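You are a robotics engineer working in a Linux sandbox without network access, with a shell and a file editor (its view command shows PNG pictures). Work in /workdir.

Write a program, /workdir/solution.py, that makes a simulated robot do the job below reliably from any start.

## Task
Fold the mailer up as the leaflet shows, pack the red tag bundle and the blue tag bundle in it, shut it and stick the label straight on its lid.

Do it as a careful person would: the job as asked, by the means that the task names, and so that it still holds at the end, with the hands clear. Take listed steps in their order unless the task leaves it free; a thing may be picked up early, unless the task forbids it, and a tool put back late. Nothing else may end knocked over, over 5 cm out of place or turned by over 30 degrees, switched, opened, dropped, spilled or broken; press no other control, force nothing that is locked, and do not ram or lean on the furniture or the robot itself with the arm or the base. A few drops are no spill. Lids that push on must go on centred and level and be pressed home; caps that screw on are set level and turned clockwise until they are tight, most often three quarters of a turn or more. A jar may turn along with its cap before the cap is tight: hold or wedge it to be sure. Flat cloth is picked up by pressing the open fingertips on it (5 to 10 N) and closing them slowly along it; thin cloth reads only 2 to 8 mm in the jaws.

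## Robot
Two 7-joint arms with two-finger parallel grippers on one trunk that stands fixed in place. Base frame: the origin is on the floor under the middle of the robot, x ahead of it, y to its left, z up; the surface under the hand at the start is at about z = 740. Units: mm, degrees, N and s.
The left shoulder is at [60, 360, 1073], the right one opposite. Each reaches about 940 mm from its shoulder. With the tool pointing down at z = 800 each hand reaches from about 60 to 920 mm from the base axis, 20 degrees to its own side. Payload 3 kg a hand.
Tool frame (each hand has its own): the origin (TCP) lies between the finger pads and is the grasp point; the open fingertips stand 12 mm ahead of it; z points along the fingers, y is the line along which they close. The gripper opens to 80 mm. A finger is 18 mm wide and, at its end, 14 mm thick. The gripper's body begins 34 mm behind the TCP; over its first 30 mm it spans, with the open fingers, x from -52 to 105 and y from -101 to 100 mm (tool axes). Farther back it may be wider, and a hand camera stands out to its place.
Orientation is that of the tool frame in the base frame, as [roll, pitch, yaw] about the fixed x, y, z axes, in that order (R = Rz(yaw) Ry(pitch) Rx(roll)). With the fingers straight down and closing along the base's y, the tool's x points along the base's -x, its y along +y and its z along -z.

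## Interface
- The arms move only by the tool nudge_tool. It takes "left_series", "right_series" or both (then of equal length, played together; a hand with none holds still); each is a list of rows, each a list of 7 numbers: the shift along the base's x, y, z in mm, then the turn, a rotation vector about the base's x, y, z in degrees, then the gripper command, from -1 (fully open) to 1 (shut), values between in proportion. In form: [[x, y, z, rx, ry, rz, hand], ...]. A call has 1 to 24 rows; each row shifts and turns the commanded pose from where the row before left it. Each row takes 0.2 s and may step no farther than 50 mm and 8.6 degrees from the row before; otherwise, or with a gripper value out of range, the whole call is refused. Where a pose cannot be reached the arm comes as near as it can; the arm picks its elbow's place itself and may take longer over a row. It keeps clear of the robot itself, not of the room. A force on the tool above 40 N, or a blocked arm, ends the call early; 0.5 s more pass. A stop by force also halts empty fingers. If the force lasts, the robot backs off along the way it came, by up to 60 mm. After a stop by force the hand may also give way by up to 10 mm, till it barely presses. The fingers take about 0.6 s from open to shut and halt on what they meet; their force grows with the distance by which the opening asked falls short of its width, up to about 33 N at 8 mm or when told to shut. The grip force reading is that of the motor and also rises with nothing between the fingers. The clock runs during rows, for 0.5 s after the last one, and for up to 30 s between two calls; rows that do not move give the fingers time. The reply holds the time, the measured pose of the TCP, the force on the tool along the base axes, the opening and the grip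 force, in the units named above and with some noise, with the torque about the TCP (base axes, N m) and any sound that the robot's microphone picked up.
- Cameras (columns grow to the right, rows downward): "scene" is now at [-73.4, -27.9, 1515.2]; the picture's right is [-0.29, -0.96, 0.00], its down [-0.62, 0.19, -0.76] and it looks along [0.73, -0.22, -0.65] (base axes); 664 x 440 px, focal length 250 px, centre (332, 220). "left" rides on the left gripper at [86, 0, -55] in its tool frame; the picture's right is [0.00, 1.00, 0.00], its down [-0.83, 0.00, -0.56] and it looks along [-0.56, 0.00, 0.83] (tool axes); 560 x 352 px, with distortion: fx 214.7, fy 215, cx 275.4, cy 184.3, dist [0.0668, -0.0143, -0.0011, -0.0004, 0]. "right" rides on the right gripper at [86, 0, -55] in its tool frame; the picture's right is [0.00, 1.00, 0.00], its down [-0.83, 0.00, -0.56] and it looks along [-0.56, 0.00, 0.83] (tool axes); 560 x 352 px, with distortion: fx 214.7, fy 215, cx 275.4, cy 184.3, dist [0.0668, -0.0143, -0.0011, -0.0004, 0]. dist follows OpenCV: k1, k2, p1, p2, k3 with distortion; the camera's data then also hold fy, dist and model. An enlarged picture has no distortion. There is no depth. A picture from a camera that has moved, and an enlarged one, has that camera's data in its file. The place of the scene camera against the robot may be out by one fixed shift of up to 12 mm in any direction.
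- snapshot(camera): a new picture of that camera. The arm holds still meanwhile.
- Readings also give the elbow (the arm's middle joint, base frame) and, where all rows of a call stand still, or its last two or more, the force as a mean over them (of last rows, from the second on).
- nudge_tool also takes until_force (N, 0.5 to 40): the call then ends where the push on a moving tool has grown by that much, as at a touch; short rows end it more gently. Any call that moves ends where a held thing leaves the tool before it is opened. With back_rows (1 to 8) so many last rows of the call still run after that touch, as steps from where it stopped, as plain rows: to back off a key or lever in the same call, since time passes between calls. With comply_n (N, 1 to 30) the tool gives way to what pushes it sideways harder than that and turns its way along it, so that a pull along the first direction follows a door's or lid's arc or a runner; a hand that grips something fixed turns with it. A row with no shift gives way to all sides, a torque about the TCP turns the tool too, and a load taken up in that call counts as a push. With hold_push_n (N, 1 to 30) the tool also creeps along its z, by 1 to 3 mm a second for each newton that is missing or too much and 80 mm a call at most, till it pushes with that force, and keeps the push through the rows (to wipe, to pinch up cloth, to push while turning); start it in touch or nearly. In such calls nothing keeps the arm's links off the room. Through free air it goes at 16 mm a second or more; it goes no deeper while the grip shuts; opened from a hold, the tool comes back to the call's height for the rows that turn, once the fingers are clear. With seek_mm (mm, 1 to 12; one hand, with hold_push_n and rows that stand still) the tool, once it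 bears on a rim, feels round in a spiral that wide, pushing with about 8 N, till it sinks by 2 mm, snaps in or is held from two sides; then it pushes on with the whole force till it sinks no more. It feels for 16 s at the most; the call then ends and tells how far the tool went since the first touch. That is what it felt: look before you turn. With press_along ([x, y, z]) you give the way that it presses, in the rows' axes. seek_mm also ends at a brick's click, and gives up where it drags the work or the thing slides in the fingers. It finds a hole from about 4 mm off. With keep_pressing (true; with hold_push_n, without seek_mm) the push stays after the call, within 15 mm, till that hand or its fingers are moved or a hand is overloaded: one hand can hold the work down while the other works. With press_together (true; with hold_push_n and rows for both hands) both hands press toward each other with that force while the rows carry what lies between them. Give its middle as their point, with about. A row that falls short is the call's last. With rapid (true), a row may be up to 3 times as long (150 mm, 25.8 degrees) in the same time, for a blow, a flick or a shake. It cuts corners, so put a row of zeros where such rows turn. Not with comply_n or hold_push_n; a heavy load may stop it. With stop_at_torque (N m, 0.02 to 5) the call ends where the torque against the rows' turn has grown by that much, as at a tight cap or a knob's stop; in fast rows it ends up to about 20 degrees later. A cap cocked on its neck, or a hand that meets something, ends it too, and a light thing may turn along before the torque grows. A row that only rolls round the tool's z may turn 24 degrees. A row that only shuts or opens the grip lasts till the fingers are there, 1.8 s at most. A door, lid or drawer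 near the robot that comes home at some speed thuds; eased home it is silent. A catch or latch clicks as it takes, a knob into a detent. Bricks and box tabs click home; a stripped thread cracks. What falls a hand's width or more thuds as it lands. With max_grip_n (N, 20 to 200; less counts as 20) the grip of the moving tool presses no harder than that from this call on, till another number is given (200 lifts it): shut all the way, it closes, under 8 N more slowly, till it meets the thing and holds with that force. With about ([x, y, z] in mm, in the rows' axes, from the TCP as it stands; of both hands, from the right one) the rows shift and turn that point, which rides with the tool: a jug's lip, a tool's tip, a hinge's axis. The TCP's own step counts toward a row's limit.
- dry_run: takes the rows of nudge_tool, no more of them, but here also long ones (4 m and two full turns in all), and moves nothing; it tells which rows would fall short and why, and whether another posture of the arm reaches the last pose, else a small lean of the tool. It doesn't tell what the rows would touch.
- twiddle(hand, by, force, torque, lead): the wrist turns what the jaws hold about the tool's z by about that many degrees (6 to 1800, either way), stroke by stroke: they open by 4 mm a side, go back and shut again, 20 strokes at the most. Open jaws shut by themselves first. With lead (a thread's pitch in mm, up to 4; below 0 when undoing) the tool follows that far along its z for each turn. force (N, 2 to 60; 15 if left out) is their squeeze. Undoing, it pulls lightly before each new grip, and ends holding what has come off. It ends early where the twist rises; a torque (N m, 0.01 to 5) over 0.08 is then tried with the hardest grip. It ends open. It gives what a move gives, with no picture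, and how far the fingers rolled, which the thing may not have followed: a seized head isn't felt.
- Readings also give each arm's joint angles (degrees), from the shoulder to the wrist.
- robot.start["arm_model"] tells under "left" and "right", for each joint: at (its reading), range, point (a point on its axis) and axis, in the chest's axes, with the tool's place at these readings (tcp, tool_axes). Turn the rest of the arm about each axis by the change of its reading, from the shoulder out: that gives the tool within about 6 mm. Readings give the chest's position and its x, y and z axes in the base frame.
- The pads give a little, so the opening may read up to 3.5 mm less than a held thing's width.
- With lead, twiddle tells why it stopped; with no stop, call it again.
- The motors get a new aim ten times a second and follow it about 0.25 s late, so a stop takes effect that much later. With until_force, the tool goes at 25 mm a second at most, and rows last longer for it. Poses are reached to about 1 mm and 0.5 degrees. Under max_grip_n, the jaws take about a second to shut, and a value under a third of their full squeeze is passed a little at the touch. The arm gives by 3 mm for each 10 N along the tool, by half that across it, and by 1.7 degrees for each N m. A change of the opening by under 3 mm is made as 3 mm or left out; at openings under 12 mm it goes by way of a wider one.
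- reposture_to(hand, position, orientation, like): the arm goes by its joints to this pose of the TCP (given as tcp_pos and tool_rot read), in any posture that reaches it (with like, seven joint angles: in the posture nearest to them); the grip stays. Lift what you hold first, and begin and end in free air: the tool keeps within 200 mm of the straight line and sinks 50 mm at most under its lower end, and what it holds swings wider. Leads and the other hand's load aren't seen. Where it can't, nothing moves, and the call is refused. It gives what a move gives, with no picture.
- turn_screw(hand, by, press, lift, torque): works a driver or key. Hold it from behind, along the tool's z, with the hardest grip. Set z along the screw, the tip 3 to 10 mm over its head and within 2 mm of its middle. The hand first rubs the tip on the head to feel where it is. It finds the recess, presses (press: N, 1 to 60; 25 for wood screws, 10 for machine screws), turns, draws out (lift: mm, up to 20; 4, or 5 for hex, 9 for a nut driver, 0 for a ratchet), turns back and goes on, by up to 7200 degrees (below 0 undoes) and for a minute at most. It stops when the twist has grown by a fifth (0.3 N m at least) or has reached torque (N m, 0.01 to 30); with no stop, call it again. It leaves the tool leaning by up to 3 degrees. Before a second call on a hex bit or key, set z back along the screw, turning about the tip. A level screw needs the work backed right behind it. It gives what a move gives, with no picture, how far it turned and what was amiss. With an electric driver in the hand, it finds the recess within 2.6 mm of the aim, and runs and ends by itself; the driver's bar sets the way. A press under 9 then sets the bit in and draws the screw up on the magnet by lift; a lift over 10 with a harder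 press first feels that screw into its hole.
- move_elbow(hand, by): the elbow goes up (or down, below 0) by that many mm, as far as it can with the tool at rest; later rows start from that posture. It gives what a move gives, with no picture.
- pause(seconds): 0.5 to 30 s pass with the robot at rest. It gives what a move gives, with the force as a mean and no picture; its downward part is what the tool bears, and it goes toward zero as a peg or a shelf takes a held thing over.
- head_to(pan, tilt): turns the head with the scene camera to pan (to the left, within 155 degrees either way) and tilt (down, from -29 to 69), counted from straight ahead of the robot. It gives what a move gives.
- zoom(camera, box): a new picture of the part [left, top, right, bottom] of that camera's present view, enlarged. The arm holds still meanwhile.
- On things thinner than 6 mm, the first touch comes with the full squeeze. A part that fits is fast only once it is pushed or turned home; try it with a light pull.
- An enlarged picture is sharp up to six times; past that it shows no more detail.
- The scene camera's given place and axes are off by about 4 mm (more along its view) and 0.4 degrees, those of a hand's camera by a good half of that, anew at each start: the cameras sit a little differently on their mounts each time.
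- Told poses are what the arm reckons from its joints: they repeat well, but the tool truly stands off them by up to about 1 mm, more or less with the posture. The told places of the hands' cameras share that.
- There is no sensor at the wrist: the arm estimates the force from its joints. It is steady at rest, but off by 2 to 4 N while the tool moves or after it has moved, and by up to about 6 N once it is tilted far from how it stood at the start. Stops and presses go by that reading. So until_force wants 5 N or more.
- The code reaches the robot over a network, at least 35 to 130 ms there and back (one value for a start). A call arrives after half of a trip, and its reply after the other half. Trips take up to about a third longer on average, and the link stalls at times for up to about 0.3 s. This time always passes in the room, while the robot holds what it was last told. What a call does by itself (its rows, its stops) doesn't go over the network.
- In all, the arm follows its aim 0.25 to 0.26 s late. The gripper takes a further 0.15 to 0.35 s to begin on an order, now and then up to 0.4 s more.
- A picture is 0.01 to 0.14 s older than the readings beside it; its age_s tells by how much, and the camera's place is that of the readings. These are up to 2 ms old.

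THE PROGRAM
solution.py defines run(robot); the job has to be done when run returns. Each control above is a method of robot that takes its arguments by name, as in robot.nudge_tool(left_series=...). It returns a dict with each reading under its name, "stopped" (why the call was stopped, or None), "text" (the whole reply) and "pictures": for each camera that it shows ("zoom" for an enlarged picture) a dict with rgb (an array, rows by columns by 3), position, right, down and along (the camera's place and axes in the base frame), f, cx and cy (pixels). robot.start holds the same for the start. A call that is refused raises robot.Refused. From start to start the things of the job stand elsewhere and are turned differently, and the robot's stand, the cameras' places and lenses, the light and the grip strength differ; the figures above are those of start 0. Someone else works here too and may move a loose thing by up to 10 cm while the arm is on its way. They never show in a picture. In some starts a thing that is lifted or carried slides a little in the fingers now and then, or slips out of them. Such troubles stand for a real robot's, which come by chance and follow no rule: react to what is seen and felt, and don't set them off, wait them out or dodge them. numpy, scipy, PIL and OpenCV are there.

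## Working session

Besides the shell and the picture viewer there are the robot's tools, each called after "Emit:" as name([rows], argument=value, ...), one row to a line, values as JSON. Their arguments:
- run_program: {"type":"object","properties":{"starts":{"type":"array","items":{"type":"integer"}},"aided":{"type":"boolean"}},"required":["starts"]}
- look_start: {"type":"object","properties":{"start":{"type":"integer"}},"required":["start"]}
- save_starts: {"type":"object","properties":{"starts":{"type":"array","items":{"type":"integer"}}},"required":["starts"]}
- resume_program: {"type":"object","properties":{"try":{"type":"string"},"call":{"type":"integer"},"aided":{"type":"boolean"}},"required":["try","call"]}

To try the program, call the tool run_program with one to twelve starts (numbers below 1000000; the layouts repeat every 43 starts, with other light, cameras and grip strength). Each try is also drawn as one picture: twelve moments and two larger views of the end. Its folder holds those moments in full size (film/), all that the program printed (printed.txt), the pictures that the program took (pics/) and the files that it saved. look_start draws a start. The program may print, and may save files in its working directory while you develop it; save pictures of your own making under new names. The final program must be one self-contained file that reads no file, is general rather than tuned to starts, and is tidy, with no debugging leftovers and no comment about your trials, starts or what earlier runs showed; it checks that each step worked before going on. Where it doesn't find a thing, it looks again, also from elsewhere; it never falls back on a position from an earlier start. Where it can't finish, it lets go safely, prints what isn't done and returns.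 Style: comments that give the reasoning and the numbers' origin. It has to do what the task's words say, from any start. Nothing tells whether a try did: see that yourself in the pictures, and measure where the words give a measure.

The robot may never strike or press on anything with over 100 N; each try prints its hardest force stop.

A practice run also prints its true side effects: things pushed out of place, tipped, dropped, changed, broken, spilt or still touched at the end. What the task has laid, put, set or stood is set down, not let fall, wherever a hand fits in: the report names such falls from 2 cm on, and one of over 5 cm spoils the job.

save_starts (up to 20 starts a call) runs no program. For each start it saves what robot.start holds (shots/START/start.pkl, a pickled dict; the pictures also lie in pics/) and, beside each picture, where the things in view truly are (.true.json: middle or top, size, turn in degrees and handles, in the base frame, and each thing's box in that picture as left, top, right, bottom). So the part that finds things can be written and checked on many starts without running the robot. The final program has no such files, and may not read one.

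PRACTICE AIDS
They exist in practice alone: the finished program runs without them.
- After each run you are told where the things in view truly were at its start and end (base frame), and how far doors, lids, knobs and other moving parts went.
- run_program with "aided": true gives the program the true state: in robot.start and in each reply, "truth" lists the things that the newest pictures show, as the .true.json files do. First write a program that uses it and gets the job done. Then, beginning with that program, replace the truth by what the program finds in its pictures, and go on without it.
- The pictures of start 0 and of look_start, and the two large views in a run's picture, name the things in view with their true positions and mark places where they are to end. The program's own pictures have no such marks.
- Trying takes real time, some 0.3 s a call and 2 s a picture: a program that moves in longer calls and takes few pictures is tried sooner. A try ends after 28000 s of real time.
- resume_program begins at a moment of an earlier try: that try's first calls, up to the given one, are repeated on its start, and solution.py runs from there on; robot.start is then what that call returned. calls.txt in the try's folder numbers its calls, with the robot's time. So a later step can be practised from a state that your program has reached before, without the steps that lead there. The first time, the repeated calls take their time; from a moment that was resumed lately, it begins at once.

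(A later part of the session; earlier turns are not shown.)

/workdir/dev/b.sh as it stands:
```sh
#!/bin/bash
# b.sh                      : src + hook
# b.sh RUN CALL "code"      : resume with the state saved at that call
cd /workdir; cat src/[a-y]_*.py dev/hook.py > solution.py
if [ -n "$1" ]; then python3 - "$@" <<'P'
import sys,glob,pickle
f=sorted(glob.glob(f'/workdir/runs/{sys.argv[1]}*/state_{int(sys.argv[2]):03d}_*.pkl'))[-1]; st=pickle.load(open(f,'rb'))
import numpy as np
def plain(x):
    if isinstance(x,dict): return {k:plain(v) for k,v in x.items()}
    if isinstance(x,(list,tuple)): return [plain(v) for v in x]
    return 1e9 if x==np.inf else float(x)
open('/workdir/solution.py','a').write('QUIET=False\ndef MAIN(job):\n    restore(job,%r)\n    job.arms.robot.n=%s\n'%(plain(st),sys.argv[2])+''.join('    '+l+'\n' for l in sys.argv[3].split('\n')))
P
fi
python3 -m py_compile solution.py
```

```bash
cd /workdir; dev/b.sh; cat src/a_geometry.py src/b_card.py src/c_vision.py
```

```text
import contextlib
import math

import cv2
import numpy as np
from scipy import ndimage, optimize
from scipy.spatial.transform import Rotation

TABLE = 740.0       # height of the table top in the base frame
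TOP_THICKNESS = 30.0
X, Y, Z = np.eye(3)


class Trouble(Exception):
    """A step did not work; the message says what was seen or felt."""


# ------------------------------------------------------------------ geometry

def cos(deg):
    return np.cos(np.radians(deg))


def sin(deg):
    return np.sin(np.radians(deg))


def wrap(deg, period=360):
    return (deg + period / 2) % period - period / 2


def heading(deg):
    return np.array([cos(deg), sin(deg), 0.0])


def turn(axis, deg):
    return Rotation.from_rotvec(np.asarray(axis) * np.radians(deg) / np.linalg.norm(axis)).as_matrix()


def steps(start, end, most):
    """Even steps of at most `most`, without the start and with the end."""
    return np.linspace(start, end, max(1, math.ceil(abs(end - start) / most - 1e-6)) + 1)[1:]


class Frame:
    """A place on the table. Calling it turns its own coordinates (z above the table) into base ones."""

    def __init__(self, x, y, yaw):
        self.x, self.y, self.yaw = float(x), float(y), float(yaw)
        self.origin = np.array([x, y, TABLE])
        self.axes = np.array([heading(yaw), heading(yaw + 90), Z]).T

    def __call__(self, x, y, z=0.0):
        return self.origin + self.way(x, y, z)

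    def way(self, x, y, z=0.0):
        return self.axes @ np.array([x, y, z], float)

    def to_base(self, points):
        return self.origin + points @ self.axes.T

    def to_own(self, points):
        return (points - self.origin) @ self.axes

    def toward(self, other, share):
        x, y, _ = self.origin + (other.origin - self.origin) * share
        return Frame(x, y, self.yaw + wrap(other.yaw - self.yaw) * share)

    def gap(self, other, radius=100):
        """How far a point that far from the middle moves, at most, between the two places."""
        return np.linalg.norm(other.origin - self.origin) + radius * abs(np.radians(wrap(other.yaw - self.yaw)))

    def __str__(self):
        return f'({self.x:.1f}, {self.y:.1f}) turned {wrap(self.yaw):.1f}'


# ------------------------------------------------------------------ the mailer's shape
# Own axes: origin in the middle of the floor panel, x to the right, y toward the lid.
# All sizes are measured on top views of the flat blank.

HALF_CARD = 1.25    # half the card's thickness; creases lie this high above the table
DEPTH = 54.0        # from the middle to the front and back creases
WIDTH = 88.3        # from the middle to the side creases
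WALL = 57.0         # height of the walls
LID = 104.6         # from the lid's crease to the tuck flap's
RIM = WALL + HALF_CARD


def oblong(x0, x1, y0, y1):
    return [(x0, y0), (x1, y0), (x1, y1), (x0, y1)]


def list_panels():
    """name: (parent, a point on the crease, the axis it folds up about, outline in the flat blank)."""
    ear = [(85, 57.5), (131.5, 57.5), (135.5, 61), (135.5, 94), (111, 108), (85, 109.5)]
    wing = [(77, 114), (88, 115.5), (100, 124), (111, 138), (125.5, 158), (125.5, 192.5), (77, 210)]
    tuck = [(-72.5, 215.6), (72.5, 215.6), (72.5, 252), (58, 267), (-58, 267), (-72.5, 252)]
    panels = {'floor': (None, (0, 0), X, oblong(-WIDTH, WIDTH, -DEPTH, DEPTH)),
              'front': ('floor', (0, -DEPTH), -X, oblong(-85, 85, -111, -DEPTH)),
              'back': ('floor', (0, DEPTH), X, oblong(-85, 85, DEPTH, 111)),
              'lid': ('back', (0, 111), X, oblong(-77.5, 77.5, 111, 215.6)),
              'tuck': ('lid', (0, 215.6), X, tuck)}
    for side, s in (('right', 1), ('left', -1)):
        for name, parent, x, outline in (
                ('front ear', 'front', 85, [(x, -y) for x, y in ear]),
                ('back ear', 'back', 85, ear),
                ('wing', 'lid', 77, wing),
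                ('outer', 'floor', WIDTH, oblong(WIDTH, 145.3, -55.7, 55.7)),
                ('top', side + ' outer', 145.3, oblong(145.3, 152, -52, 52)),
                ('inner', side + ' top', 152, [(152, -52), (209, -49), (209, 49), (152, 52)])):
            panels[f'{side} {name}'] = (parent, (s * x, 0), -s * Y, [(s * u, v) for u, v in outline])
    return panels


PANELS = list_panels()


def panel_poses(folds):
    """One 4 x 4 matrix for each panel, from the flat blank to the mailer folded by these angles."""
    poses = {None: np.eye(4)}
    for name, (parent, point, axis, _) in PANELS.items():
        poses[name] = poses[parent]
        if folds.get(name):
            crease, fold = np.array([*point, HALF_CARD]), np.eye(4)
            fold[:3, :3] = turn(axis, folds[name])
            fold[:3, 3] = crease - fold[:3, :3] @ crease
            poses[name] = poses[parent] @ fold
    return np.array([poses[name] for name in PANELS])


class Shape:
    """Flat faces and points along their borders, each riding on one part (a panel) of a thing."""

    def __init__(self, outlines, heights, poses):
        self.poses, self.faces = poses, []
        border, inside = [], []
        for part, outline in enumerate(np.array(o, float) for o in outlines):
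            for z in heights:
                self.faces.append((part, np.c_[outline, np.full(len(outline), z)]))
                for a, b in zip(outline, np.roll(outline, -1, 0)):
                    count = max(1, int(np.linalg.norm(b - a) / 5))
                    along = (b - a) / np.linalg.norm(b - a)
                    border += [(part, *(a + (b - a) * (k + .5) / count), z, *along, 0) for k in range(count)]
            low, high = outline.min(0) + 5, outline.max(0) - 5
            inside += [(part, x, y, max(heights))
                       for x in np.linspace(low[0], high[0], int((high - low)[0] / 20) + 2)
                       for y in np.linspace(low[1], high[1], int((high - low)[1] / 20) + 2)
                       if cv2.pointPolygonTest(outline.astype(np.float32), (x, y), True) > 3]
        self.border, self.inside = np.array(border), np.array(inside)

    def place(self, rows, frame, folds):
        """Base coordinates of rows of (part, x, y, z)."""
        poses = self.poses(folds)[rows[:, 0].astype(int)]
        return frame.to_base(np.einsum('nij,nj->ni', poses[:, :3, :3], rows[:, 1:4]) + poses[:, :3, 3])

    def polygons(self, frame, folds):
        poses = self.poses(folds)
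        return [frame.to_base(face @ poses[part, :3, :3].T + poses[part, :3, 3]) for part, face in self.faces]


MAILER = Shape([panel[3] for panel in PANELS.values()], (0, 2 * HALF_CARD), panel_poses)


def level_pose(folds):
    """Pose of a level face at the height folds['z']."""
    pose = np.eye(4)
    pose[2, 3] = folds['z']
    return pose[None]


BUNDLE = Shape([oblong(-46, 46, -19.5, 19.5)], (0,), level_pose)    # the top tag
LABEL = Shape([oblong(-30, 30, -42.5, 42.5)], (0,), level_pose)     # its text reads upright from -y
BUNDLE_HEIGHT = 17.0
FEEDER_HEIGHT = 75.0


# ------------------------------------------------------------------ seeing

class View:
    """A picture, its camera and what its colours say."""

    def __init__(self, data, mount=np.zeros(6)):
        self.data, self.mount = data, mount
        self.height, self.width = data['rgb'].shape[:2]
        self.rgb = cv2.GaussianBlur(data['rgb'].astype(np.float32), (0, 0), .7)
        r, g, b = np.moveaxis(self.rgb + 6, 2, 0)      # the 6 quiets the grain in dark places
        # Log ratios to green do not change with the light's strength. Typical (red, blue): table (-0.33, -0.27),
        # card (0.2, -0.33), red tags (1.1, 0.1), blue tags (-0.4, 0.42), paper (0.02, -0.03).
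        red, blue = np.log(r / g), np.log(b / g)
        self.value = self.rgb.max(2)
        neutral = lambda: (abs(red - .04) < .18) & (abs(blue) < .15) & (self.value > 85)
        self.paper = neutral()
        green = (red < -.12) & (blue < 0) & (self.value > 30)
        if green.mean() > .02:      # the well-lit part of the table tells the camera's colour cast
            green &= g >= np.median(g[green])
            red, blue = red - np.median(red[green]) - .33, blue - np.median(blue[green]) - .27
        self.table = (red < -.09) & (blue < -.07) & (blue > -.57) & (self.value > 15)
        self.green = self.table & (red + blue < -.3)      # the room's walls are a paler green
        self.card = (red > .02) & (red < .7) & (blue < -.16) & (self.value > 25)
        self.red = (red > .55) & (blue > -.2)
        self.blue = (blue > .24) & (red < -.05) & (self.value > 45)
        self.paper |= neutral()     # with or without the cast, as a table without its sheen overstates that
        self.warmth = r - g
        # In a hand's picture the fingers, which mirror the table's green, reach up to row 241.
        self.clear = np.ones_like(self.table)
        self.clear[238:] = data.get('dist') is None

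    def camera(self, mount=None):
        """Place and axes of the camera, set right by `mount`: a shift and a turn (degrees) in its own axes."""
        mount = self.mount if mount is None else mount
        axes = np.array([self.data[k] for k in ('right', 'down', 'along')], float)
        return (self.data['position'] + mount[:3] @ axes,
                Rotation.from_rotvec(np.radians(mount[3:])).as_matrix() @ axes)

    def carried(self, old, new):
        """The same picture, with the camera and all that it sees carried along from one pose to another."""
        rotation = new.axes @ old.axes.T
        axes = {k: rotation @ self.data[k] for k in ('right', 'down', 'along')}
        return View({**self.data, **axes, 'position': new.place + rotation @ (self.data['position'] - old.place)}, self.mount)

    def project(self, points, mount=None):
        """Pixels of base points; those behind or far beside the camera land well outside the picture."""
        place, axes = self.camera(mount)
        x, y, z = np.moveaxis((points - place) @ axes.T, -1, 0)
        x, y = x / np.maximum(z, 1), y / np.maximum(z, 1)
        if self.data.get('dist') is not None:
            k1, k2, p1, p2, k3 = self.data['dist']
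            r2 = np.minimum(x * x + y * y, 3)
            scale = 1 + r2 * (k1 + r2 * (k2 + r2 * k3))
            cx, cy = np.clip(x, -2, 2), np.clip(y, -2, 2)
            x, y = (x * scale + 2 * p1 * cx * cy + p2 * (r2 + 2 * cx * cx),
                    y * scale + 2 * p2 * cx * cy + p1 * (r2 + 2 * cy * cy))
        f = self.data['f']
        return np.stack([self.data['cx'] + f * x, self.data['cy'] + self.data.get('fy', f) * y], -1)

    @staticmethod
    def sample(image, pixels):
        return ndimage.map_coordinates(image.astype(np.float32), [pixels[..., 1], pixels[..., 0]], order=1)

    def cover(self, polygons):
        """The pixels that these faces cover."""
        mask = np.zeros((self.height, self.width), np.uint8)
        for polygon in polygons:
            rim = np.concatenate([np.linspace(a, b, 4, endpoint=False) for a, b in zip(polygon, np.roll(polygon, -1, 0))])
            cv2.fillPoly(mask, [np.round(np.clip(self.project(rim), -2e4, 2e4) * 16).astype(np.int32)], 1, shift=4)
        return mask

    def from_above(self, image, z=0.0):
        """The image as it lies on the level z above the table, on the grid MAP."""
        return self.sample(image, self.project(MAP + Z * z))


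CELL = 3.0          # mm; about one pixel of the scene camera on the table
MAP = np.stack([*np.meshgrid(np.arange(150, 1100, CELL), np.arange(-750, 700, CELL), indexing='ij')], -1)
MAP = np.dstack([MAP, np.full(MAP.shape[:2], TABLE)])


def search(view, score, shape, folds, guess, reach, swing):
    """The place within `reach` mm and `swing` degrees of the guess where the shape covers most of `score`."""
    points = shape.place(shape.inside, Frame(0, 0, 0), folds) - Z * TABLE
    while reach > 3:
        shifts = np.linspace(-reach, reach, 2 * int(np.clip(reach / 22, 4, 20)) + 1)
        shifts = np.array([(guess.x + x, guess.y + y, TABLE) for x in shifts for y in shifts])
        turns = np.linspace(-swing, swing, 2 * int(np.clip(swing / 10, 3, 18)) + 1)
        means = np.array([view.sample(score, view.project(
            shifts[:, None] + points @ Frame(0, 0, guess.yaw + a).axes.T)).mean(1) for a in turns])
        # Near-equal places are averaged, because the points keep off the border and so leave some play.
        a, k = np.unravel_index(means.argmax(), means.shape)
        close = np.argwhere(means >= means.max() - .002)
        close = close[(abs(close[:, 0] - a) <= 2) & (np.linalg.norm(shifts[close[:, 1]] - shifts[k], axis=1) < 25)]
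        guess = Frame(*shifts[close[:, 1], :2].mean(0), guess.yaw + turns[close[:, 0]].mean())
        reach, swing = 1.2 * (shifts[1, 1] - shifts[0, 1]), 1.2 * (turns[1] - turns[0])
    return guess, means.max()


def match_border(view, shape, frame, folds, colours, reach):
    """Pair the shape's outline in the picture with steps from the thing's colour to its ground's.

    Gives the border rows that found a step within `reach` pixels, the step's pixel and the way across it.
    """
    thing, ground, contrast = colours(view)
    rows = shape.border
    pixels = view.project(shape.place(rows, frame, folds))
    along = view.project(shape.place(np.c_[rows[:, 0], rows[:, 1:4] + rows[:, 4:]], frame, folds)) - pixels
    across = along[:, ::-1] * (1, -1) / np.maximum(np.linalg.norm(along, axis=1), 1e-6)[:, None]
    cover = view.cover(shape.polygons(frame, folds))
    ahead, behind = view.sample(cover, pixels + 1.6 * across), view.sample(cover, pixels - 1.6 * across)
    across *= np.sign(behind - ahead)[:, None]
    keep = (abs(ahead - behind) > .6) & (abs(pixels - (view.width / 2, view.height / 2)) <
                                         (view.width / 2 - 6, view.height / 2 - 6)).all(1)
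    rows, pixels, across = rows[keep], pixels[keep], across[keep]
    offsets = np.arange(-reach - 5, reach + 5.1, .5)
    line = pixels[:, None] + offsets[:, None] * across[:, None]
    thing, ground, contrast = (view.sample(image, line) for image in (thing, ground, contrast))
    # At each offset: the thing 2 to 5 pixels inward, its ground as far outward, and the level midway between.
    count = len(offsets) - 20
    inward = lambda a: np.mean([a[:, k:k + count] for k in range(0, 7, 2)], 0)
    outward = lambda a: np.mean([a[:, k:k + count] for k in range(14, 21, 2)], 0)
    level = contrast[:, 10:-10] - (inward(contrast) + outward(contrast)) / 2
    good = (inward(thing) > .6) & (outward(ground) > .6)
    crossing = good[:, :-1] & (level[:, :-1] > 0) & (level[:, 1:] <= 0)
    offsets = offsets[10:-11] + .5 * level[:, :-1] / np.maximum(level[:, :-1] - level[:, 1:], 1e-6)
    nearest = np.where(crossing, abs(offsets), np.inf).argmin(1)
    offsets, found = offsets[np.arange(len(rows)), nearest], crossing.any(1)
    return rows[found], (pixels + offsets[:, None] * across)[found], across[found]


def card_on_table(view):
    return view.card, view.table, view.warmth


class Fit:
    """A shape laid on its outline in some views.

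    `loose` gives, for each fold to be measured along with the place, how many degrees its guess may be off.
    With `mounts` (one camera name for each view) those cameras' mounting errors are solved for too.
    """

    def __init__(self, views, shape, frame, folds=None, loose=None, colours=card_on_table,
                 reaches=(12, 6, 3, 2), mounts=()):
        folds, loose, names = folds or {}, loose or {}, sorted(set(mounts))
        start = np.array([frame.x, frame.y, frame.yaw, *(folds[k] for k in loose), *np.zeros(6 * len(names))])
        # A hand camera is said to be off by about 2 mm and 0.25 degrees.
        spread = np.array([30, 30, 15, *loose.values(), *[2, 2, 3, .25, .25, .25] * len(names)])

        def unpack(state):
            self.frame = Frame(*state[:3])
            self.folds = {**folds, **dict(zip(loose, state[3:]))}
            self.mounts = dict(zip(names, state[3 + len(loose):].reshape(-1, 6)))
            for view, name in zip(views, mounts):
                view.mount = self.mounts[name]

        def misses(state):
            unpack(state)
            return np.concatenate([
                ((view.project(shape.place(rows, self.frame, self.folds)) - pixels) * across).sum(1)
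                for view, (rows, pixels, across) in zip(views, pairs)])

        state = start
        for reach in reaches:
            unpack(state)
            pairs = [match_border(view, shape, self.frame, self.folds, colours, reach) for view in views]
            # Neighbouring points err alike, so each counts for less than its half pixel of scatter suggests.
            state = optimize.least_squares(
                lambda s: np.r_[misses(s) / 2, (s - start) / spread], state,
                loss='soft_l1', f_scale=reach / 8, x_scale=spread, max_nfev=12).x
        self.views, self.support = views, int((abs(misses(state)) < 1.2).sum())
        # The share of the thing's surface where the ground shows instead: near zero if the fit is right.
        # Faces that are seen within 10 degrees of edge-on tell nothing.
        inside = shape.place(shape.inside, self.frame, self.folds)
        normals = shape.place(shape.inside + (0, 0, 0, 1), self.frame, self.folds) - inside

        def bare(view):
            rays = inside - view.camera()[0]
            facing = abs((rays * normals).sum(1)) > sin(10) * np.linalg.norm(rays, axis=1)
            return (view.sample(colours(view)[1] & view.clear, view.project(inside)) * facing).mean()

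        self.bare = max(map(bare, views))

    def merit(self):
        return self.support * (1 - 5 * self.bare)


def patches(mask):
    """(frame, length, width) of each patch of a mask on the grid MAP; the frame's x runs along the length."""
    mask = cv2.morphologyEx(mask.astype(np.uint8), cv2.MORPH_CLOSE, np.ones((5, 5), np.uint8))   # closes over print
    mask = cv2.morphologyEx(mask, cv2.MORPH_OPEN, cv2.getStructuringElement(cv2.MORPH_ELLIPSE, (7, 7)))  # drops glints
    labels, count = ndimage.label(mask)
    for k in range(1, count + 1):
        (x, y), (a, b), yaw = cv2.minAreaRect(MAP[labels == k][:, :2].astype(np.float32))
        yield Frame(x, y, yaw + 90 * (b > a)), max(a, b) + CELL, min(a, b) + CELL


def see_edge(view):
    """x of the table's front edge, which runs square to the robot; None if too little of it shows."""
    green = view.from_above(view.green) > .5
    other = (view.from_above(np.ones_like(view.green)) > .5) & ~green
    # Every place votes that has 24 mm of green beyond it and as much of something else before it.
    begins = np.all([np.roll(green, -k, 0) & np.roll(other, k + 1, 0) for k in range(8)], 0)
    votes = (begins & (abs(MAP[..., 1]) < 550))[8:-8].sum(1)
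    x = MAP[8:-8, 0, 0] - CELL / 2
    peak = np.convolve(votes, np.ones(5), 'same').argmax()
    near = abs(x - x[peak]) < 7
    if votes[near].sum() < 80:
        return None
    # From in front, the green begins at the foot of the top's front face.
    x, place = np.average(x[near], weights=votes[near]), view.camera()[0]
    return x + max(x - place[0], 0) * TOP_THICKNESS / (place[2] - TABLE)


def see_leaflet(view, edge):
    """x of the nearest point of the leaflet, the one white patch much larger than the label; or infinity."""
    before_robot = (MAP[..., 0] > edge + 100) & (abs(MAP[..., 1]) < 320)
    labels, count = ndimage.label(ndimage.binary_opening((view.from_above(view.paper) > .5) & before_robot, np.ones((3, 3))))
    return min([np.inf, *(MAP[labels == k][:, 0].min() for k in range(1, count + 1)
                          if (labels == k).sum() * CELL ** 2 > 12000)])


def see_bundles(view, colour, edge):
    """Frames of the patches on the table that have a bundle's colour and size, the likeliest first."""
    found = [(abs(length - 92) + abs(width - 39), frame) for frame, length, width
             in patches(view.from_above(getattr(view, colour), BUNDLE_HEIGHT) > .5)
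             if 60 < length < 112 and 25 < width < 56 and frame.x > edge - 20]
    return [fit_bundle(view, colour, frame).frame for _, frame in sorted(found, key=lambda f: f[0])]


def fit_bundle(view, colour, frame):
    mask = getattr(view, colour)
    channel = view.rgb[..., 0 if colour == 'red' else 2]
    return Fit([view], BUNDLE, frame, {'z': BUNDLE_HEIGHT}, None,
               lambda v: (mask, ~mask, channel - v.rgb[..., 1]), (12, 6, 3))


def see_packed(view, colour, box):
    """That colour's middle x and foremost y in the box; None unless it covers a third of a bundle's top."""
    grid = np.array([(x, y, BUNDLE_HEIGHT) for x in np.arange(-78, 79, CELL) for y in np.arange(-51, 52, CELL)])
    shows = view.sample(getattr(view, colour), view.project(box.to_base(grid))) > .5
    return (grid[shows, 0].mean(), np.percentile(grid[shows, 1], 2)) if shows.sum() * CELL ** 2 > 1200 else None


def fit_label(view, frame, z):
    return Fit([view], LABEL, frame, {'z': z}, None,
               lambda v: (v.paper, ~v.paper, v.rgb.min(2)), (12, 8, 4, 2))


def see_label(view, edge):
    """Frame of the label, with its free end toward -y; or None. It is the white oblong on a near-black block."""
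    value, paper, other = (view.from_above(image, FEEDER_HEIGHT) for image in (view.value, view.paper, ~view.green))
    paper = cv2.morphologyEx(paper, cv2.MORPH_CLOSE, np.ones((5, 5), np.uint8))     # closes over print
    paper *= (MAP[..., 0] > edge) & (MAP[..., 1] < 0)       # on the table, and on the right hand's side
    around = MAP[:71, :71] - MAP[35, 35]
    mean = lambda image, part: cv2.filter2D(image.astype(np.float32), -1, part / part.sum())
    best, most = None, .57      # the label scores about 0.7, other white things beside dark ones up to 0.5
    for yaw in range(-150, -29, 4):     # the feeder faces whoever works here
        x, y, _ = np.moveaxis(around @ Frame(0, 0, yaw).axes, -1, 0)
        face = (abs(x) < 28) & (abs(y) < 40)
        # The block's top shows beside the label's fixed half and beyond that end.
        parts = [(abs(x - 43) < 10) & (abs(y - 42) < 42), (abs(x + 43) < 10) & (abs(y - 42) < 42),
                 (abs(x) < 53) & (abs(y - 66) < 19)]
        light = mean(value, face) + 1
        score = mean(paper, face) * np.min([mean(other, part) * (1 - mean(value, part) / light) for part in parts], 0)
        if score.max() > most:
            best, most = Frame(*MAP.reshape(-1, 3)[score.argmax(), :2], yaw), score.max()
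    return best and fit_label(view, best, FEEDER_HEIGHT).frame


def see_blank(view, edge):
    """Fit of the flat blank, wherever it lies on the table; or None."""
    # The floor is as brown as the card, so what lies before the edge counts neither for nor against a place.
    rim = [(edge, y) for y in np.linspace(-900, 900, 25)] + [(1500, 900), (1500, -900)]
    top = view.cover([np.array([(x, y, TABLE) for x, y in rim])])
    score = view.card * top - view.table.astype(float)
    frame, share = search(view, score, MAILER, {}, Frame(edge + 190, -50, 0), 380, 180)
    fit = Fit([view], MAILER, frame)
    return fit if share > .4 and fit.support > 120 and fit.bare < .04 else None
```

Emit:
run_program(starts=[196,208,178,173], aided=true)

```text
start 196: the program ran to its end; ended at 784 s after 393 calls; force stops 1, the hardest at 40 N; side effects: none; picture: runs/214_start196/film.png
truly, at the start (base frame, mm): mailer middle [598.0, -170.0, 741.0], turned 21.0 degrees; red tag bundle middle [581.0, 274.0, 748.0], turned 1.0 degrees; mailer inside top [596.0, -167.0, 743.0], turned 21.0 degrees; blue tag bundle middle [615.0, 190.0, 748.0], turned 23.0 degrees; label middle [559.0, -483.0, 815.0], turned -64.0 degrees; mailer tuck flap middle [513.0, 55.0, 741.0], turned to -0.0 degrees (shut 90.0, open 0.0); mailer lid middle [540.0, -17.0, 741.0], turned to -0.0 degrees (shut 90.0, open 0.0); mailer right lid wing middle [631.0, 18.0, 741.0], turned to 0.0 degrees (shut 90.0, open 0.0); mailer left lid wing middle [448.0, -51.0, 741.0], turned to 0.0 degrees (shut 90.0, open 0.0); mailer left front ear middle [525.0, -285.0, 741.0], turned to -0.0 degrees (shut 90.0, open 0.0); mailer front wall middle [627.0, -247.0, 741.0], turned to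 0.0 degrees (shut 90.0, open 0.0); mailer left outer wall middle [488.0, -212.0, 741.0], turned to -0.0 degrees (shut 90.0, open 0.0); mailer back wall middle [569.0, -93.0, 741.0], turned to -0.0 degrees (shut 90.0, open 0.0); mailer left wall top middle [458.0, -223.0, 741.0], turned to -0.0 degrees (shut 90.0, open 0.0); mailer left inner wall middle [429.0, -234.0, 741.0], turned to -0.0 degrees (shut 90.0, open 0.0); mailer right back ear middle [671.0, -56.0, 741.0], turned to 0.0 degrees (shut 90.0, open 0.0)
truly, at the end (base frame, mm): mailer middle [611.0, -61.0, 741.0], turned -111.0 degrees; red tag bundle middle [604.0, -91.0, 751.0], turned -21.0 degrees; mailer inside top [615.0, -63.0, 743.0], turned -111.0 degrees; blue tag bundle middle [626.0, -35.0, 751.0], turned -19.0 degrees; label middle [602.0, -79.0, 798.0], turned -111.0 degrees; label feeder middle [596.0, -466.0, 777.0], turned -64.0 degrees; head plate middle [640.0, 447.0, 758.0], turned 0.0 degrees; stripper plate middle [640.0, 525.0, 756.0], turned 0.0 degrees; plate rest middle [640.0, 486.0, 746.0], turned -90.0 degrees; hole punch middle [630.0, 620.0, 770.0], turned -90.0 degrees; mailer right wall top middle [580.0, -141.0, 799.0], turned to 89.5 degrees (shut 90.0, open 0.0); hole punch middle [675.0, 620.0, 770.0], turned -90.0 degrees; mailer right outer wall middle [579.0, -144.0, 770.0], turned to 89.5 degrees (shut 90.0, open 0.0); mailer right front ear middle [552.0, -130.0, 769.0], turned to 89.5 degrees (shut 90.0, open 0.0); mailer right lid wing middle [584.0, -134.0, 775.0], turned to 88.9 degrees (shut 90.0, open 0.0); mailer right inner wall middle [582.0, -137.0, 771.0], turned to 89.8 degrees (shut 90.0, open 0.0)
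truly, parts that move: mailer tuck flap turns from 90 (shut) to 0 (open) degrees: -0 at the start, -16.2 to 116.2 on the way, 88 at the end; mailer lid turns from 90 (shut) to 0 (open) degrees: -0 at the start, -46.5 to 91.5 on the way, 91.5 at the end; mailer right lid wing turns from 90 (shut) to 0 (open) degrees: 0 at the start, -1.3 to 157.9 on the way, 88.9 at the end; mailer left lid wing turns from 90 (shut) to 0 (open) degrees: 0 at the start, -1.3 to 159.4 on the way, 89.2 at the end; mailer left front ear turns from 90 (shut) to 0 (open) degrees: -0 at the start, -71.4 to 149.7 on the way, 89.5 at the end; mailer front wall turns from 90 (shut) to 0 (open) degrees: 0 at the start, 0 to 160.8 on the way, 89.4 at the end; mailer left outer wall turns from 90 (shut) to 0 (open) degrees: -0 at the start, -5.3 to 90.4 on the way, 89.5 at the end; mailer back wall turns from 90 (shut) to 0 (open) degrees: -0 at the start, -0 to 91.3 on the way, 91 at the end
   !184 row 9 (right hand): F passed its limit at 40 N (the readings are from after the stop); 
END lid 91.5 label 20.4,-2.8,0.1 [796.0, 800.0]

start 208: the program ran to its end; ended at 775 s after 366 calls; force stops 0; side effects: none; picture: runs/214_start208/film.png
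truly, at the start (base frame, mm): mailer middle [616.0, -176.0, 741.0], turned -109.0 degrees; red tag bundle middle [648.0, 236.0, 748.0], turned -16.0 degrees; mailer inside top [620.0, -177.0, 743.0], turned -109.0 degrees; blue tag bundle middle [697.0, 64.0, 748.0], turned -164.0 degrees; label middle [563.0, -539.0, 815.0], turned -69.0 degrees; mailer right inner wall middle [558.0, -346.0, 741.0], turned to 0.0 degrees (shut 90.0, open 0.0); mailer right wall top middle [568.0, -317.0, 741.0], turned to 0.0 degrees (shut 90.0, open 0.0); mailer left front ear middle [574.0, -47.0, 741.0], turned to -0.0 degrees (shut 90.0, open 0.0); mailer right outer wall middle [578.0, -286.0, 741.0], turned to -0.0 degrees (shut 90.0, open 0.0); mailer left inner wall middle [674.0, -5.0, 741.0], turned to 0.0 degrees (shut 90.0, open 0.0); mailer left wall top middle [664.0, -35.0, 741.0], turned to 0.0 degrees (shut 90.0, open 0.0); mailer right back ear middle [658.0, -305.0, 741.0], turned to 0.0 degrees (shut 90.0, open 0.0); label feeder middle [601.0, -524.0, 777.0], turned -69.0 degrees; mailer right front ear middle [504.0, -252.0, 741.0], turned to -0.0 degrees (shut 90.0, open 0.0); mailer left outer wall middle [653.0, -65.0, 741.0], turned to -0.0 degrees (shut 90.0, open 0.0); mailer right lid wing middle [740.0, -321.0, 741.0], turned to 0.0 degrees (shut 90.0, open 0.0)
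truly, at the end (base frame, mm): mailer middle [591.0, -53.0, 741.0], turned -110.0 degrees; red tag bundle middle [584.0, -86.0, 751.0], turned -21.0 degrees; mailer inside top [595.0, -55.0, 743.0], turned -110.0 degrees; blue tag bundle middle [604.0, -34.0, 751.0], turned 160.0 degrees; label middle [583.0, -73.0, 798.0], turned -109.0 degrees; hole punch middle [585.0, 570.0, 770.0], turned -90.0 degrees; hole punch middle [630.0, 570.0, 770.0], turned -90.0 degrees; stripper plate middle [640.0, 475.0, 756.0], turned 0.0 degrees; label feeder middle [601.0, -524.0, 777.0], turned -69.0 degrees; head plate middle [640.0, 397.0, 758.0], turned 0.0 degrees; plate rest middle [640.0, 436.0, 746.0], turned -90.0 degrees; hole punch middle [675.0, 570.0, 770.0], turned -90.0 degrees; mailer right wall top middle [563.0, -134.0, 799.0], turned to 88.2 degrees (shut 90.0, open 0.0); punch block middle [675.0, 570.0, 762.0], turned -90.0 degrees; stop pin middle [720.0, 570.0, 788.0], turned -90.0 degrees; mailer right outer wall middle [562.0, -137.0, 770.0], turned to 89.5 degrees (shut 90.0, open 0.0)
truly, parts that move: mailer right inner wall turns from 90 (shut) to 0 (open) degrees: 0 at the start, -1 to 111.5 on the way, 91.1 at the end; mailer right wall top turns from 90 (shut) to 0 (open) degrees: 0 at the start, -1.3 to 94.9 on the way, 88.2 at the end; mailer left front ear turns from 90 (shut) to 0 (open) degrees: -0 at the start, -60.9 to 155.1 on the way, 89.5 at the end; mailer right outer wall turns from 90 (shut) to 0 (open) degrees: -0 at the start, -4.9 to 90.4 on the way, 89.5 at the end; mailer left inner wall turns from 90 (shut) to 0 (open) degrees: 0 at the start, -1.7 to 111.6 on the way, 89.1 at the end; mailer left wall top turns from 90 (shut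) to 0 (open) degrees: 0 at the start, -2 to 99.3 on the way, 90.2 at the end; mailer right back ear turns from 90 (shut) to 0 (open) degrees: 0 at the start, -8.5 to 130 on the way, 89.5 at the end; mailer right front ear turns from 90 (shut) to 0 (open) degrees: -0 at the start, -60.9 to 143 on the way, 89.5 at the end
END lid 91.5 label 21.9,-1.8,0.5 [796.0, 800.0]

start 178: the program ran to its end; ended at 858 s after 429 calls; force stops 1, the hardest at 40 N; side effects: none; picture: runs/214_start178/film.png
truly, at the start (base frame, mm): mailer middle [514.0, -87.0, 741.0], turned 114.0 degrees; red tag bundle middle [412.0, 218.0, 748.0], turned 177.0 degrees; mailer inside top [510.0, -89.0, 743.0], turned 114.0 degrees; blue tag bundle middle [592.0, 102.0, 748.0], turned 129.0 degrees; label middle [405.0, -515.0, 815.0], turned -73.0 degrees; label feeder middle [444.0, -503.0, 777.0], turned -73.0 degrees; mailer right front ear middle [544.0, 45.0, 741.0], turned to -0.0 degrees (shut 90.0, open 0.0); mailer left back ear middle [485.0, -219.0, 741.0], turned to 0.0 degrees (shut 90.0, open 0.0); mailer left lid wing middle [405.0, -243.0, 741.0], turned to 0.0 degrees (shut 90.0, open 0.0); mailer right inner wall middle [440.0, 77.0, 741.0], turned to 0.0 degrees (shut 90.0, open 0.0); mailer left inner wall middle [588.0, -251.0, 741.0], turned to 0.0 degrees (shut 90.0, open 0.0); mailer right wall top middle [453.0, 49.0, 741.0], turned to 0.0 degrees (shut 90.0, open 0.0); mailer right outer wall middle [466.0, 20.0, 741.0], turned to -0.0 degrees (shut 90.0, open 0.0); mailer left wall top middle [575.0, -223.0, 741.0], turned to 0.0 degrees (shut 90.0, open 0.0); mailer left outer wall middle [562.0, -194.0, 741.0], turned to -0.0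 degrees (shut 90.0, open 0.0); mailer front wall middle [589.0, -53.0, 741.0], turned to 0.0 degrees (shut 90.0, open 0.0)
truly, at the end (base frame, mm): mailer middle [530.0, -53.0, 741.0], turned -111.0 degrees; red tag bundle middle [524.0, -83.0, 751.0], turned 158.0 degrees; mailer inside top [534.0, -54.0, 743.0], turned -111.0 degrees; blue tag bundle middle [546.0, -26.0, 751.0], turned 159.0 degrees; label middle [521.0, -70.0, 798.0], turned -111.0 degrees; hole punch middle [525.0, 570.0, 770.0], turned -90.0 degrees; stripper plate middle [490.0, 475.0, 756.0], turned 0.0 degrees; stop pin middle [570.0, 570.0, 788.0], turned -90.0 degrees; head plate middle [490.0, 397.0, 758.0], turned 0.0 degrees; label feeder middle [444.0, -503.0, 777.0], turned -73.0 degrees; plate rest middle [490.0, 436.0, 746.0], turned -90.0 degrees; punch block middle [525.0, 570.0, 762.0], turned -90.0 degrees; stop pin middle [615.0, 570.0, 788.0], turned -90.0 degrees; mailer right wall top middle [500.0, -132.0, 799.0], turned to 88.5 degrees (shut 90.0, open 0.0); mailer right outer wall middle [499.0, -135.0, 770.0], turned to 89.5 degrees (shut 90.0, open 0.0); mailer right lid wing middle [503.0, -125.0, 775.0], turned to 88.9 degrees (shut 90.0, open 0.0)
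truly, parts that move: mailer right front ear turns from 90 (shut) to 0 (open) degrees: -0 at the start, -71.8 to 153.3 on the way, 89.5 at the end; mailer left back ear turns from 90 (shut) to 0 (open) degrees: 0 at the start, -1.1 to 129.8 on the way, 89.5 at the end; mailer left lid wing turns from 90 (shut) to 0 (open) degrees: 0 at the start, -1.2 to 156.5 on the way, 88.9 at the end; mailer right inner wall turns from 90 (shut) to 0 (open) degrees: 0 at the start, -1.8 to 99.6 on the way, 90.8 at the end; mailer left inner wall turns from 90 (shut) to 0 (open) degrees: 0 at the start, -1.8 to 99.7 on the way, 88.7 at the end; mailer right wall top turns from 90 (shut) to 0 (open) degrees: 0 at the start, -2.2 to 98.5 on the way, 88.5 at the end; mailer right outer wall turns from 90 (shut) to 0 (open) degrees: -0 at the start, -5.2 to 90.4 on the way, 89.5 at the end; mailer left wall top turns from 90 (shut) to 0 (open) degrees: 0 at the start, -2.2 to 99.4 on the way, 90.6 at the end
   !386 row 10 (right hand): F passed its limit at 40 N (the readings are from after the stop); 
END lid 91.5 label 19.5,-3.2,0.3 [796.0, 800.0]

start 173: the program ran to its end; ended at 751 s after 362 calls; force stops 0; side effects: none; picture: runs/214_start173/film.png
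truly, at the start (base frame, mm): mailer middle [617.0, -200.0, 741.0], turned -105.0 degrees; red tag bundle middle [562.0, 92.0, 748.0], turned 98.0 degrees; mailer inside top [621.0, -201.0, 743.0], turned -105.0 degrees; blue tag bundle middle [708.0, 180.0, 748.0], turned -44.0 degrees; label middle [648.0, -492.0, 815.0], turned -115.0 degrees; head plate middle [640.0, 347.0, 758.0], turned 0.0 degrees; mailer right wall top middle [579.0, -344.0, 741.0], turned to 0.0 degrees (shut 90.0, open 0.0); mailer right inner wall middle [571.0, -374.0, 741.0], turned to 0.0 degrees (shut 90.0, open 0.0); mailer right outer wall middle [587.0, -313.0, 741.0], turned to -0.0 degrees (shut 90.0, open 0.0); mailer right front ear middle [511.0, -284.0, 741.0], turned to -0.0 degrees (shut 90.0, open 0.0); plate rest middle [640.0, 386.0, 746.0], turned -90.0 degrees; mailer right back ear middle [667.0, -326.0, 741.0], turned to 0.0 degrees (shut 90.0, open 0.0); mailer left inner wall middle [663.0, -26.0, 741.0], turned to 0.0 degrees (shut 90.0, open 0.0); mailer front wall middle [538.0, -179.0, 741.0], turned to 0.0 degrees (shut 90.0, open 0.0); stripper plate middle [640.0, 425.0, 756.0], turned 0.0 degrees; mailer left wall top middle [655.0, -56.0, 741.0], turned to 0.0 degrees (shut 90.0, open 0.0)
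truly, at the end (base frame, mm): mailer middle [602.0, -59.0, 741.0], turned -112.0 degrees; red tag bundle middle [594.0, -88.0, 751.0], turned 157.0 degrees; mailer inside top [605.0, -61.0, 743.0], turned -112.0 degrees; blue tag bundle middle [617.0, -34.0, 751.0], turned -22.0 degrees; label middle [592.0, -77.0, 798.0], turned -112.0 degrees; hole punch middle [585.0, 520.0, 770.0], turned -90.0 degrees; hole punch middle [630.0, 520.0, 770.0], turned -90.0 degrees; stripper plate middle [640.0, 425.0, 756.0], turned 0.0 degrees; hole punch middle [675.0, 520.0, 770.0], turned -90.0 degrees; punch block middle [675.0, 520.0, 762.0], turned -90.0 degrees; plate rest middle [640.0, 386.0, 746.0], turned -90.0 degrees; mailer right wall top middle [570.0, -138.0, 799.0], turned to 89.7 degrees (shut 90.0, open 0.0); head plate middle [640.0, 347.0, 758.0], turned 0.0 degrees; stop pin middle [720.0, 520.0, 788.0], turned -90.0 degrees; mailer right outer wall middle [569.0, -141.0, 770.0], turned to 89.5 degrees (shut 90.0, open 0.0); label feeder middle [685.0, -510.0, 777.0], turned -115.0 degrees
truly, parts that move: mailer right wall top turns from 90 (shut) to 0 (open) degrees: 0 at the start, -2.5 to 91.2 on the way, 89.7 at the end; mailer right inner wall turns from 90 (shut) to 0 (open) degrees: 0 at the start, -2.1 to 103.4 on the way, 89.6 at the end; mailer right outer wall turns from 90 (shut) to 0 (open) degrees: -0 at the start, -5.7 to 90.4 on the way, 89.5 at the end; mailer right front ear turns from 90 (shut) to 0 (open) degrees: -0 at the start, -59.7 to 141.3 on the way, 89.5 at the end; mailer right back ear turns from 90 (shut) to 0 (open) degrees: 0 at the start, -7.4 to 128.3 on the way, 89.5 at the end; mailer left inner wall turns from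 90 (shut) to 0 (open) degrees: 0 at the start, -2.7 to 100.4 on the way, 89.3 at the end; mailer front wall turns from 90 (shut) to 0 (open) degrees: 0 at the start, 0 to 157.7 on the way, 89.3 at the end; mailer left wall top turns from 90 (shut) to 0 (open) degrees: 0 at the start, -3.2 to 99.3 on the way, 90 at the end
END lid 91.5 label 20.4,-2.6,-0.3 [796.0, 800.0]
```

```bash
cd /workdir; tail -32 runs/214_start178/log.txt | cut -c1-220; sed -n '380,390p' runs/214_start178/calls.txt | cut -c1-200
```

```text
342 put_back
348 wing r
  352 measure r err 1.2,1.0,0.0 n253 b0.00 RW~89 LW~88 L~-14 | BW=91 FW=90 LLW=88 LWT=91 L=-13 RFE=90 RIW=90 RLW=89 ROW=90 RWT=89 TF=58
355 carry_box
  357 measure r err 0.9,0.8,0.1 n252 b0.00 RW~89 LW~88 L~-14 | BW=90 FW=90 LIW=89 LLW=88 LOW=90 LWT=91 L=-13 RIW=91 RLW=89 RWT=88 TF=58
358 put_back
358 set_wings
  361 unmoved r True
362 anchor
   !366 row 13 (right hand): the held thing left the tool; 
375 shut 90
  379 find_label 1.5,-1.4,-0.2
   !386 row 10 (right hand): F passed its limit at 40 N (the readings are from after the stop); 
390 take_label q [ -71.  -24.   54.  165. -152.   18.   44.]
   refused 390 it found no way there; nothing moved
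   refused 390 it found no way there; nothing moved
   refused 390 it found no way there; nothing moved
   refused 390 it found no way there; nothing moved
   refused 390 it found no way there; nothing moved
   refused 390 it found no way there; nothing moved
   refused 390 it found no way there; nothing moved
   refused 390 it found no way there; nothing moved
   refused 390 it found no way there; nothing moved
  394 measure l err 0.5,0.8,-0.1 n285 b0.00  | BW=91 FW=89 LWT=91 L=91 RBE=90 RFE=90 RIW=91 RLW=89 ROW=90 RWT=88 TF=88
  395 sight_label (2.8, 1.4) turned 0.8 n52 [ 48.  -9. -24. 153.  66.  36. -32.] [ 103. -362. 1397.]
  398 unmoved r True
398 bring_label
405 stick_label
  408 measure r err 0.8,0.0,0.2 n204 b0.00  | BW=91 FW=89 LWT=91 L=91 RBE=90 RFE=90 RIW=91 RLW=89 ROW=90 RWT=88 TF=88
  418 measure r err 1.8,0.1,0.3 n209 b0.00  | BW=91 FW=89 LWT=91 L=92 RBE=90 RFE=90 RIW=91 RLW=89 ROW=90 RWT=88 TF=88
419 smooth_label
END lid 91.5 label 19.5,-3.2,0.3 [796.0, 800.0]
380 762.3 s reposture_to
381 762.4 s snapshot
382 763.7 s nudge_tool
383 767.1 s nudge_tool
384 772.6 s nudge_tool
385 778.0 s nudge_tool
386 780.4 s nudge_tool
387 782.1 s nudge_tool
388 785.1 s nudge_tool
389 786.5 s nudge_tool
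390 786.6 s snapshot
```

```bash
cd /workdir; ls runs/214_start178/ | tr '\n' ' ' | tail -c 600; sed -n 120,260p dev/hook.py | grep -n "def " ; grep -n "def trace_take" -A22 dev/hook.py
```

```text
asure.pkl state_330_pack.pkl state_332_fill.pkl state_332_measure.pkl state_336_measure.pkl state_339_carry_box.pkl state_341_measure.pkl state_342_put_back.pkl state_348_wing.pkl state_352_measure.pkl state_355_carry_box.pkl state_357_measure.pkl state_358_put_back.pkl state_358_set_wings.pkl state_361_unmoved.pkl state_362_anchor.pkl state_375_shut.pkl state_379_find_label.pkl state_390_take_label.pkl state_394_measure.pkl state_395_sight_label.pkl state_398_bring_label.pkl state_398_unmoved.pkl state_405_stick_label.pkl state_408_measure.pkl state_418_measure.pkl state_419_smooth_label.pkl 3:    def w(*a, **k):
11:def lab(job, tag, save=True):
15:def trace_label(job, first=0):
17:    def w(*a, **k):
21:def displace(job, x, y, yaw, tell=False):
28:def folds_line(job, tag, keys=('RLW', 'LLW', 'L', 'TF')):
35:def trace_folds(job):
37:    def w(*a, **k):
41:def trace_rows(job, n=3):
43:    def w(control, **k):
52:def trace_elbow(job, hand='right'):
54:    def w(control, **k):
60:def tip_test(job, hand='right', degs=(0, 1, 2, 4, 6.5)):
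65:def trace_wall(job, hand, first=4):
67:    def w(*a, **k):
73:def trace_label_rows(job, n=3):
75:    def w(control, **k):
83:def trace_take(job, n=2):
85:    def w(control, **k):
95:def lab_now(job, tag):
99:def lay_back(job, dy, dx=0, dyaw=0):
202:def trace_take(job, n=2):
203-    arms = job.arms; f = arms.call; c = [0]; T0 = {}
204-    def w(control, **k):
205-        if control != 'nudge_tool' or 'right_series' not in k: return f(control, **k)
206-        for i in range(0, len(k['right_series']), n):
207-            r = f(control, **{**k, 'right_series': k['right_series'][i:i + n]}); c[0] += 1
208-            v = arms.look('right'); t = arms.robot.fresh.get('label'); p = arms.pose('right'); L = job.label
209-            print('  T', c[0], L.to_own(p.place), 'F', arms.force('right') @ L.axes, 'w%.1f' % arms.opening('right'), *(t and (L.to_own(np.array(t['centre'])), round(t['yaw'] - L.yaw), t.get('tilt'), t['foot_top_z'], t.get('size')) or ()))
210-            Image.fromarray(v.data['rgb']).save('p_k%02d.png' % c[0])
211-            if r['stopped']: break
212-        return r
213-    arms.call = w
214-def lab_now(job, tag):
215-    arms = job.arms; v = arms.look('right'); t = arms.robot.fresh.get('label'); p = arms.pose('right'); L = job.label
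216-    print('  T', tag, L.to_own(p.place), 'F', arms.force('right') @ L.axes, 'w%.1f' % arms.opening('right'), *(t and (L.to_own(np.array(t['centre'])), round(t['yaw'] - L.yaw), t.get('tilt'), t['foot_top_z'], t.get('size')) or ()), np.round(arms.reply['right_joint angles']), np.round(arms.reply['right_elbow']), loud=True)
217-    Image.fromarray(v.data['rgb']).save('p_%s.png' % tag)
218-def lay_back(job, dy, dx=0, dyaw=0):
219-    global LID_TOP
220-    keep, LID_TOP = LID_TOP, FEEDER_HEIGHT; f = job.bring_label
221-    job.bring_label = lambda: (Frame(*job.label(dx, dy)[:2], job.label.yaw + dyaw), 35, LABEL_PITCH, 0)
222-    job.stick_label(); LID_TOP = keep; job.bring_label = f
```

```bash
cd /workdir; dev/b.sh 214_start178 375 "
global QUIET; QUIET=True
arms=job.arms; f=arms.call
def w(control,**k):
    if control!='nudge_tool' or 'right_series' not in k or len(k['right_series'])<8: r=f(control,**k); show(control); return r
    for i in range(0,len(k['right_series']),8):
        r=f(control,**{**k,'right_series':k['right_series'][i:i+8]}); show('')
        if r['stopped']: break
    return r
def show(c): print(c[:3],job.label.to_own(arms.pose('right').place),'e',(arms.pose('right').place-arms.aim['right'].place).round() if c else '','F',arms.force('right'),'T',arms.reply['right_torque'],'w%.0f'%arms.opening('right'),np.round(arms.reply['right_joint angles']).astype(int).tolist(),loud=True)
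job.find_label(); job.find_label=lambda:None
arms.call=w
job.take_label()
"
```

```text
(no output)
```

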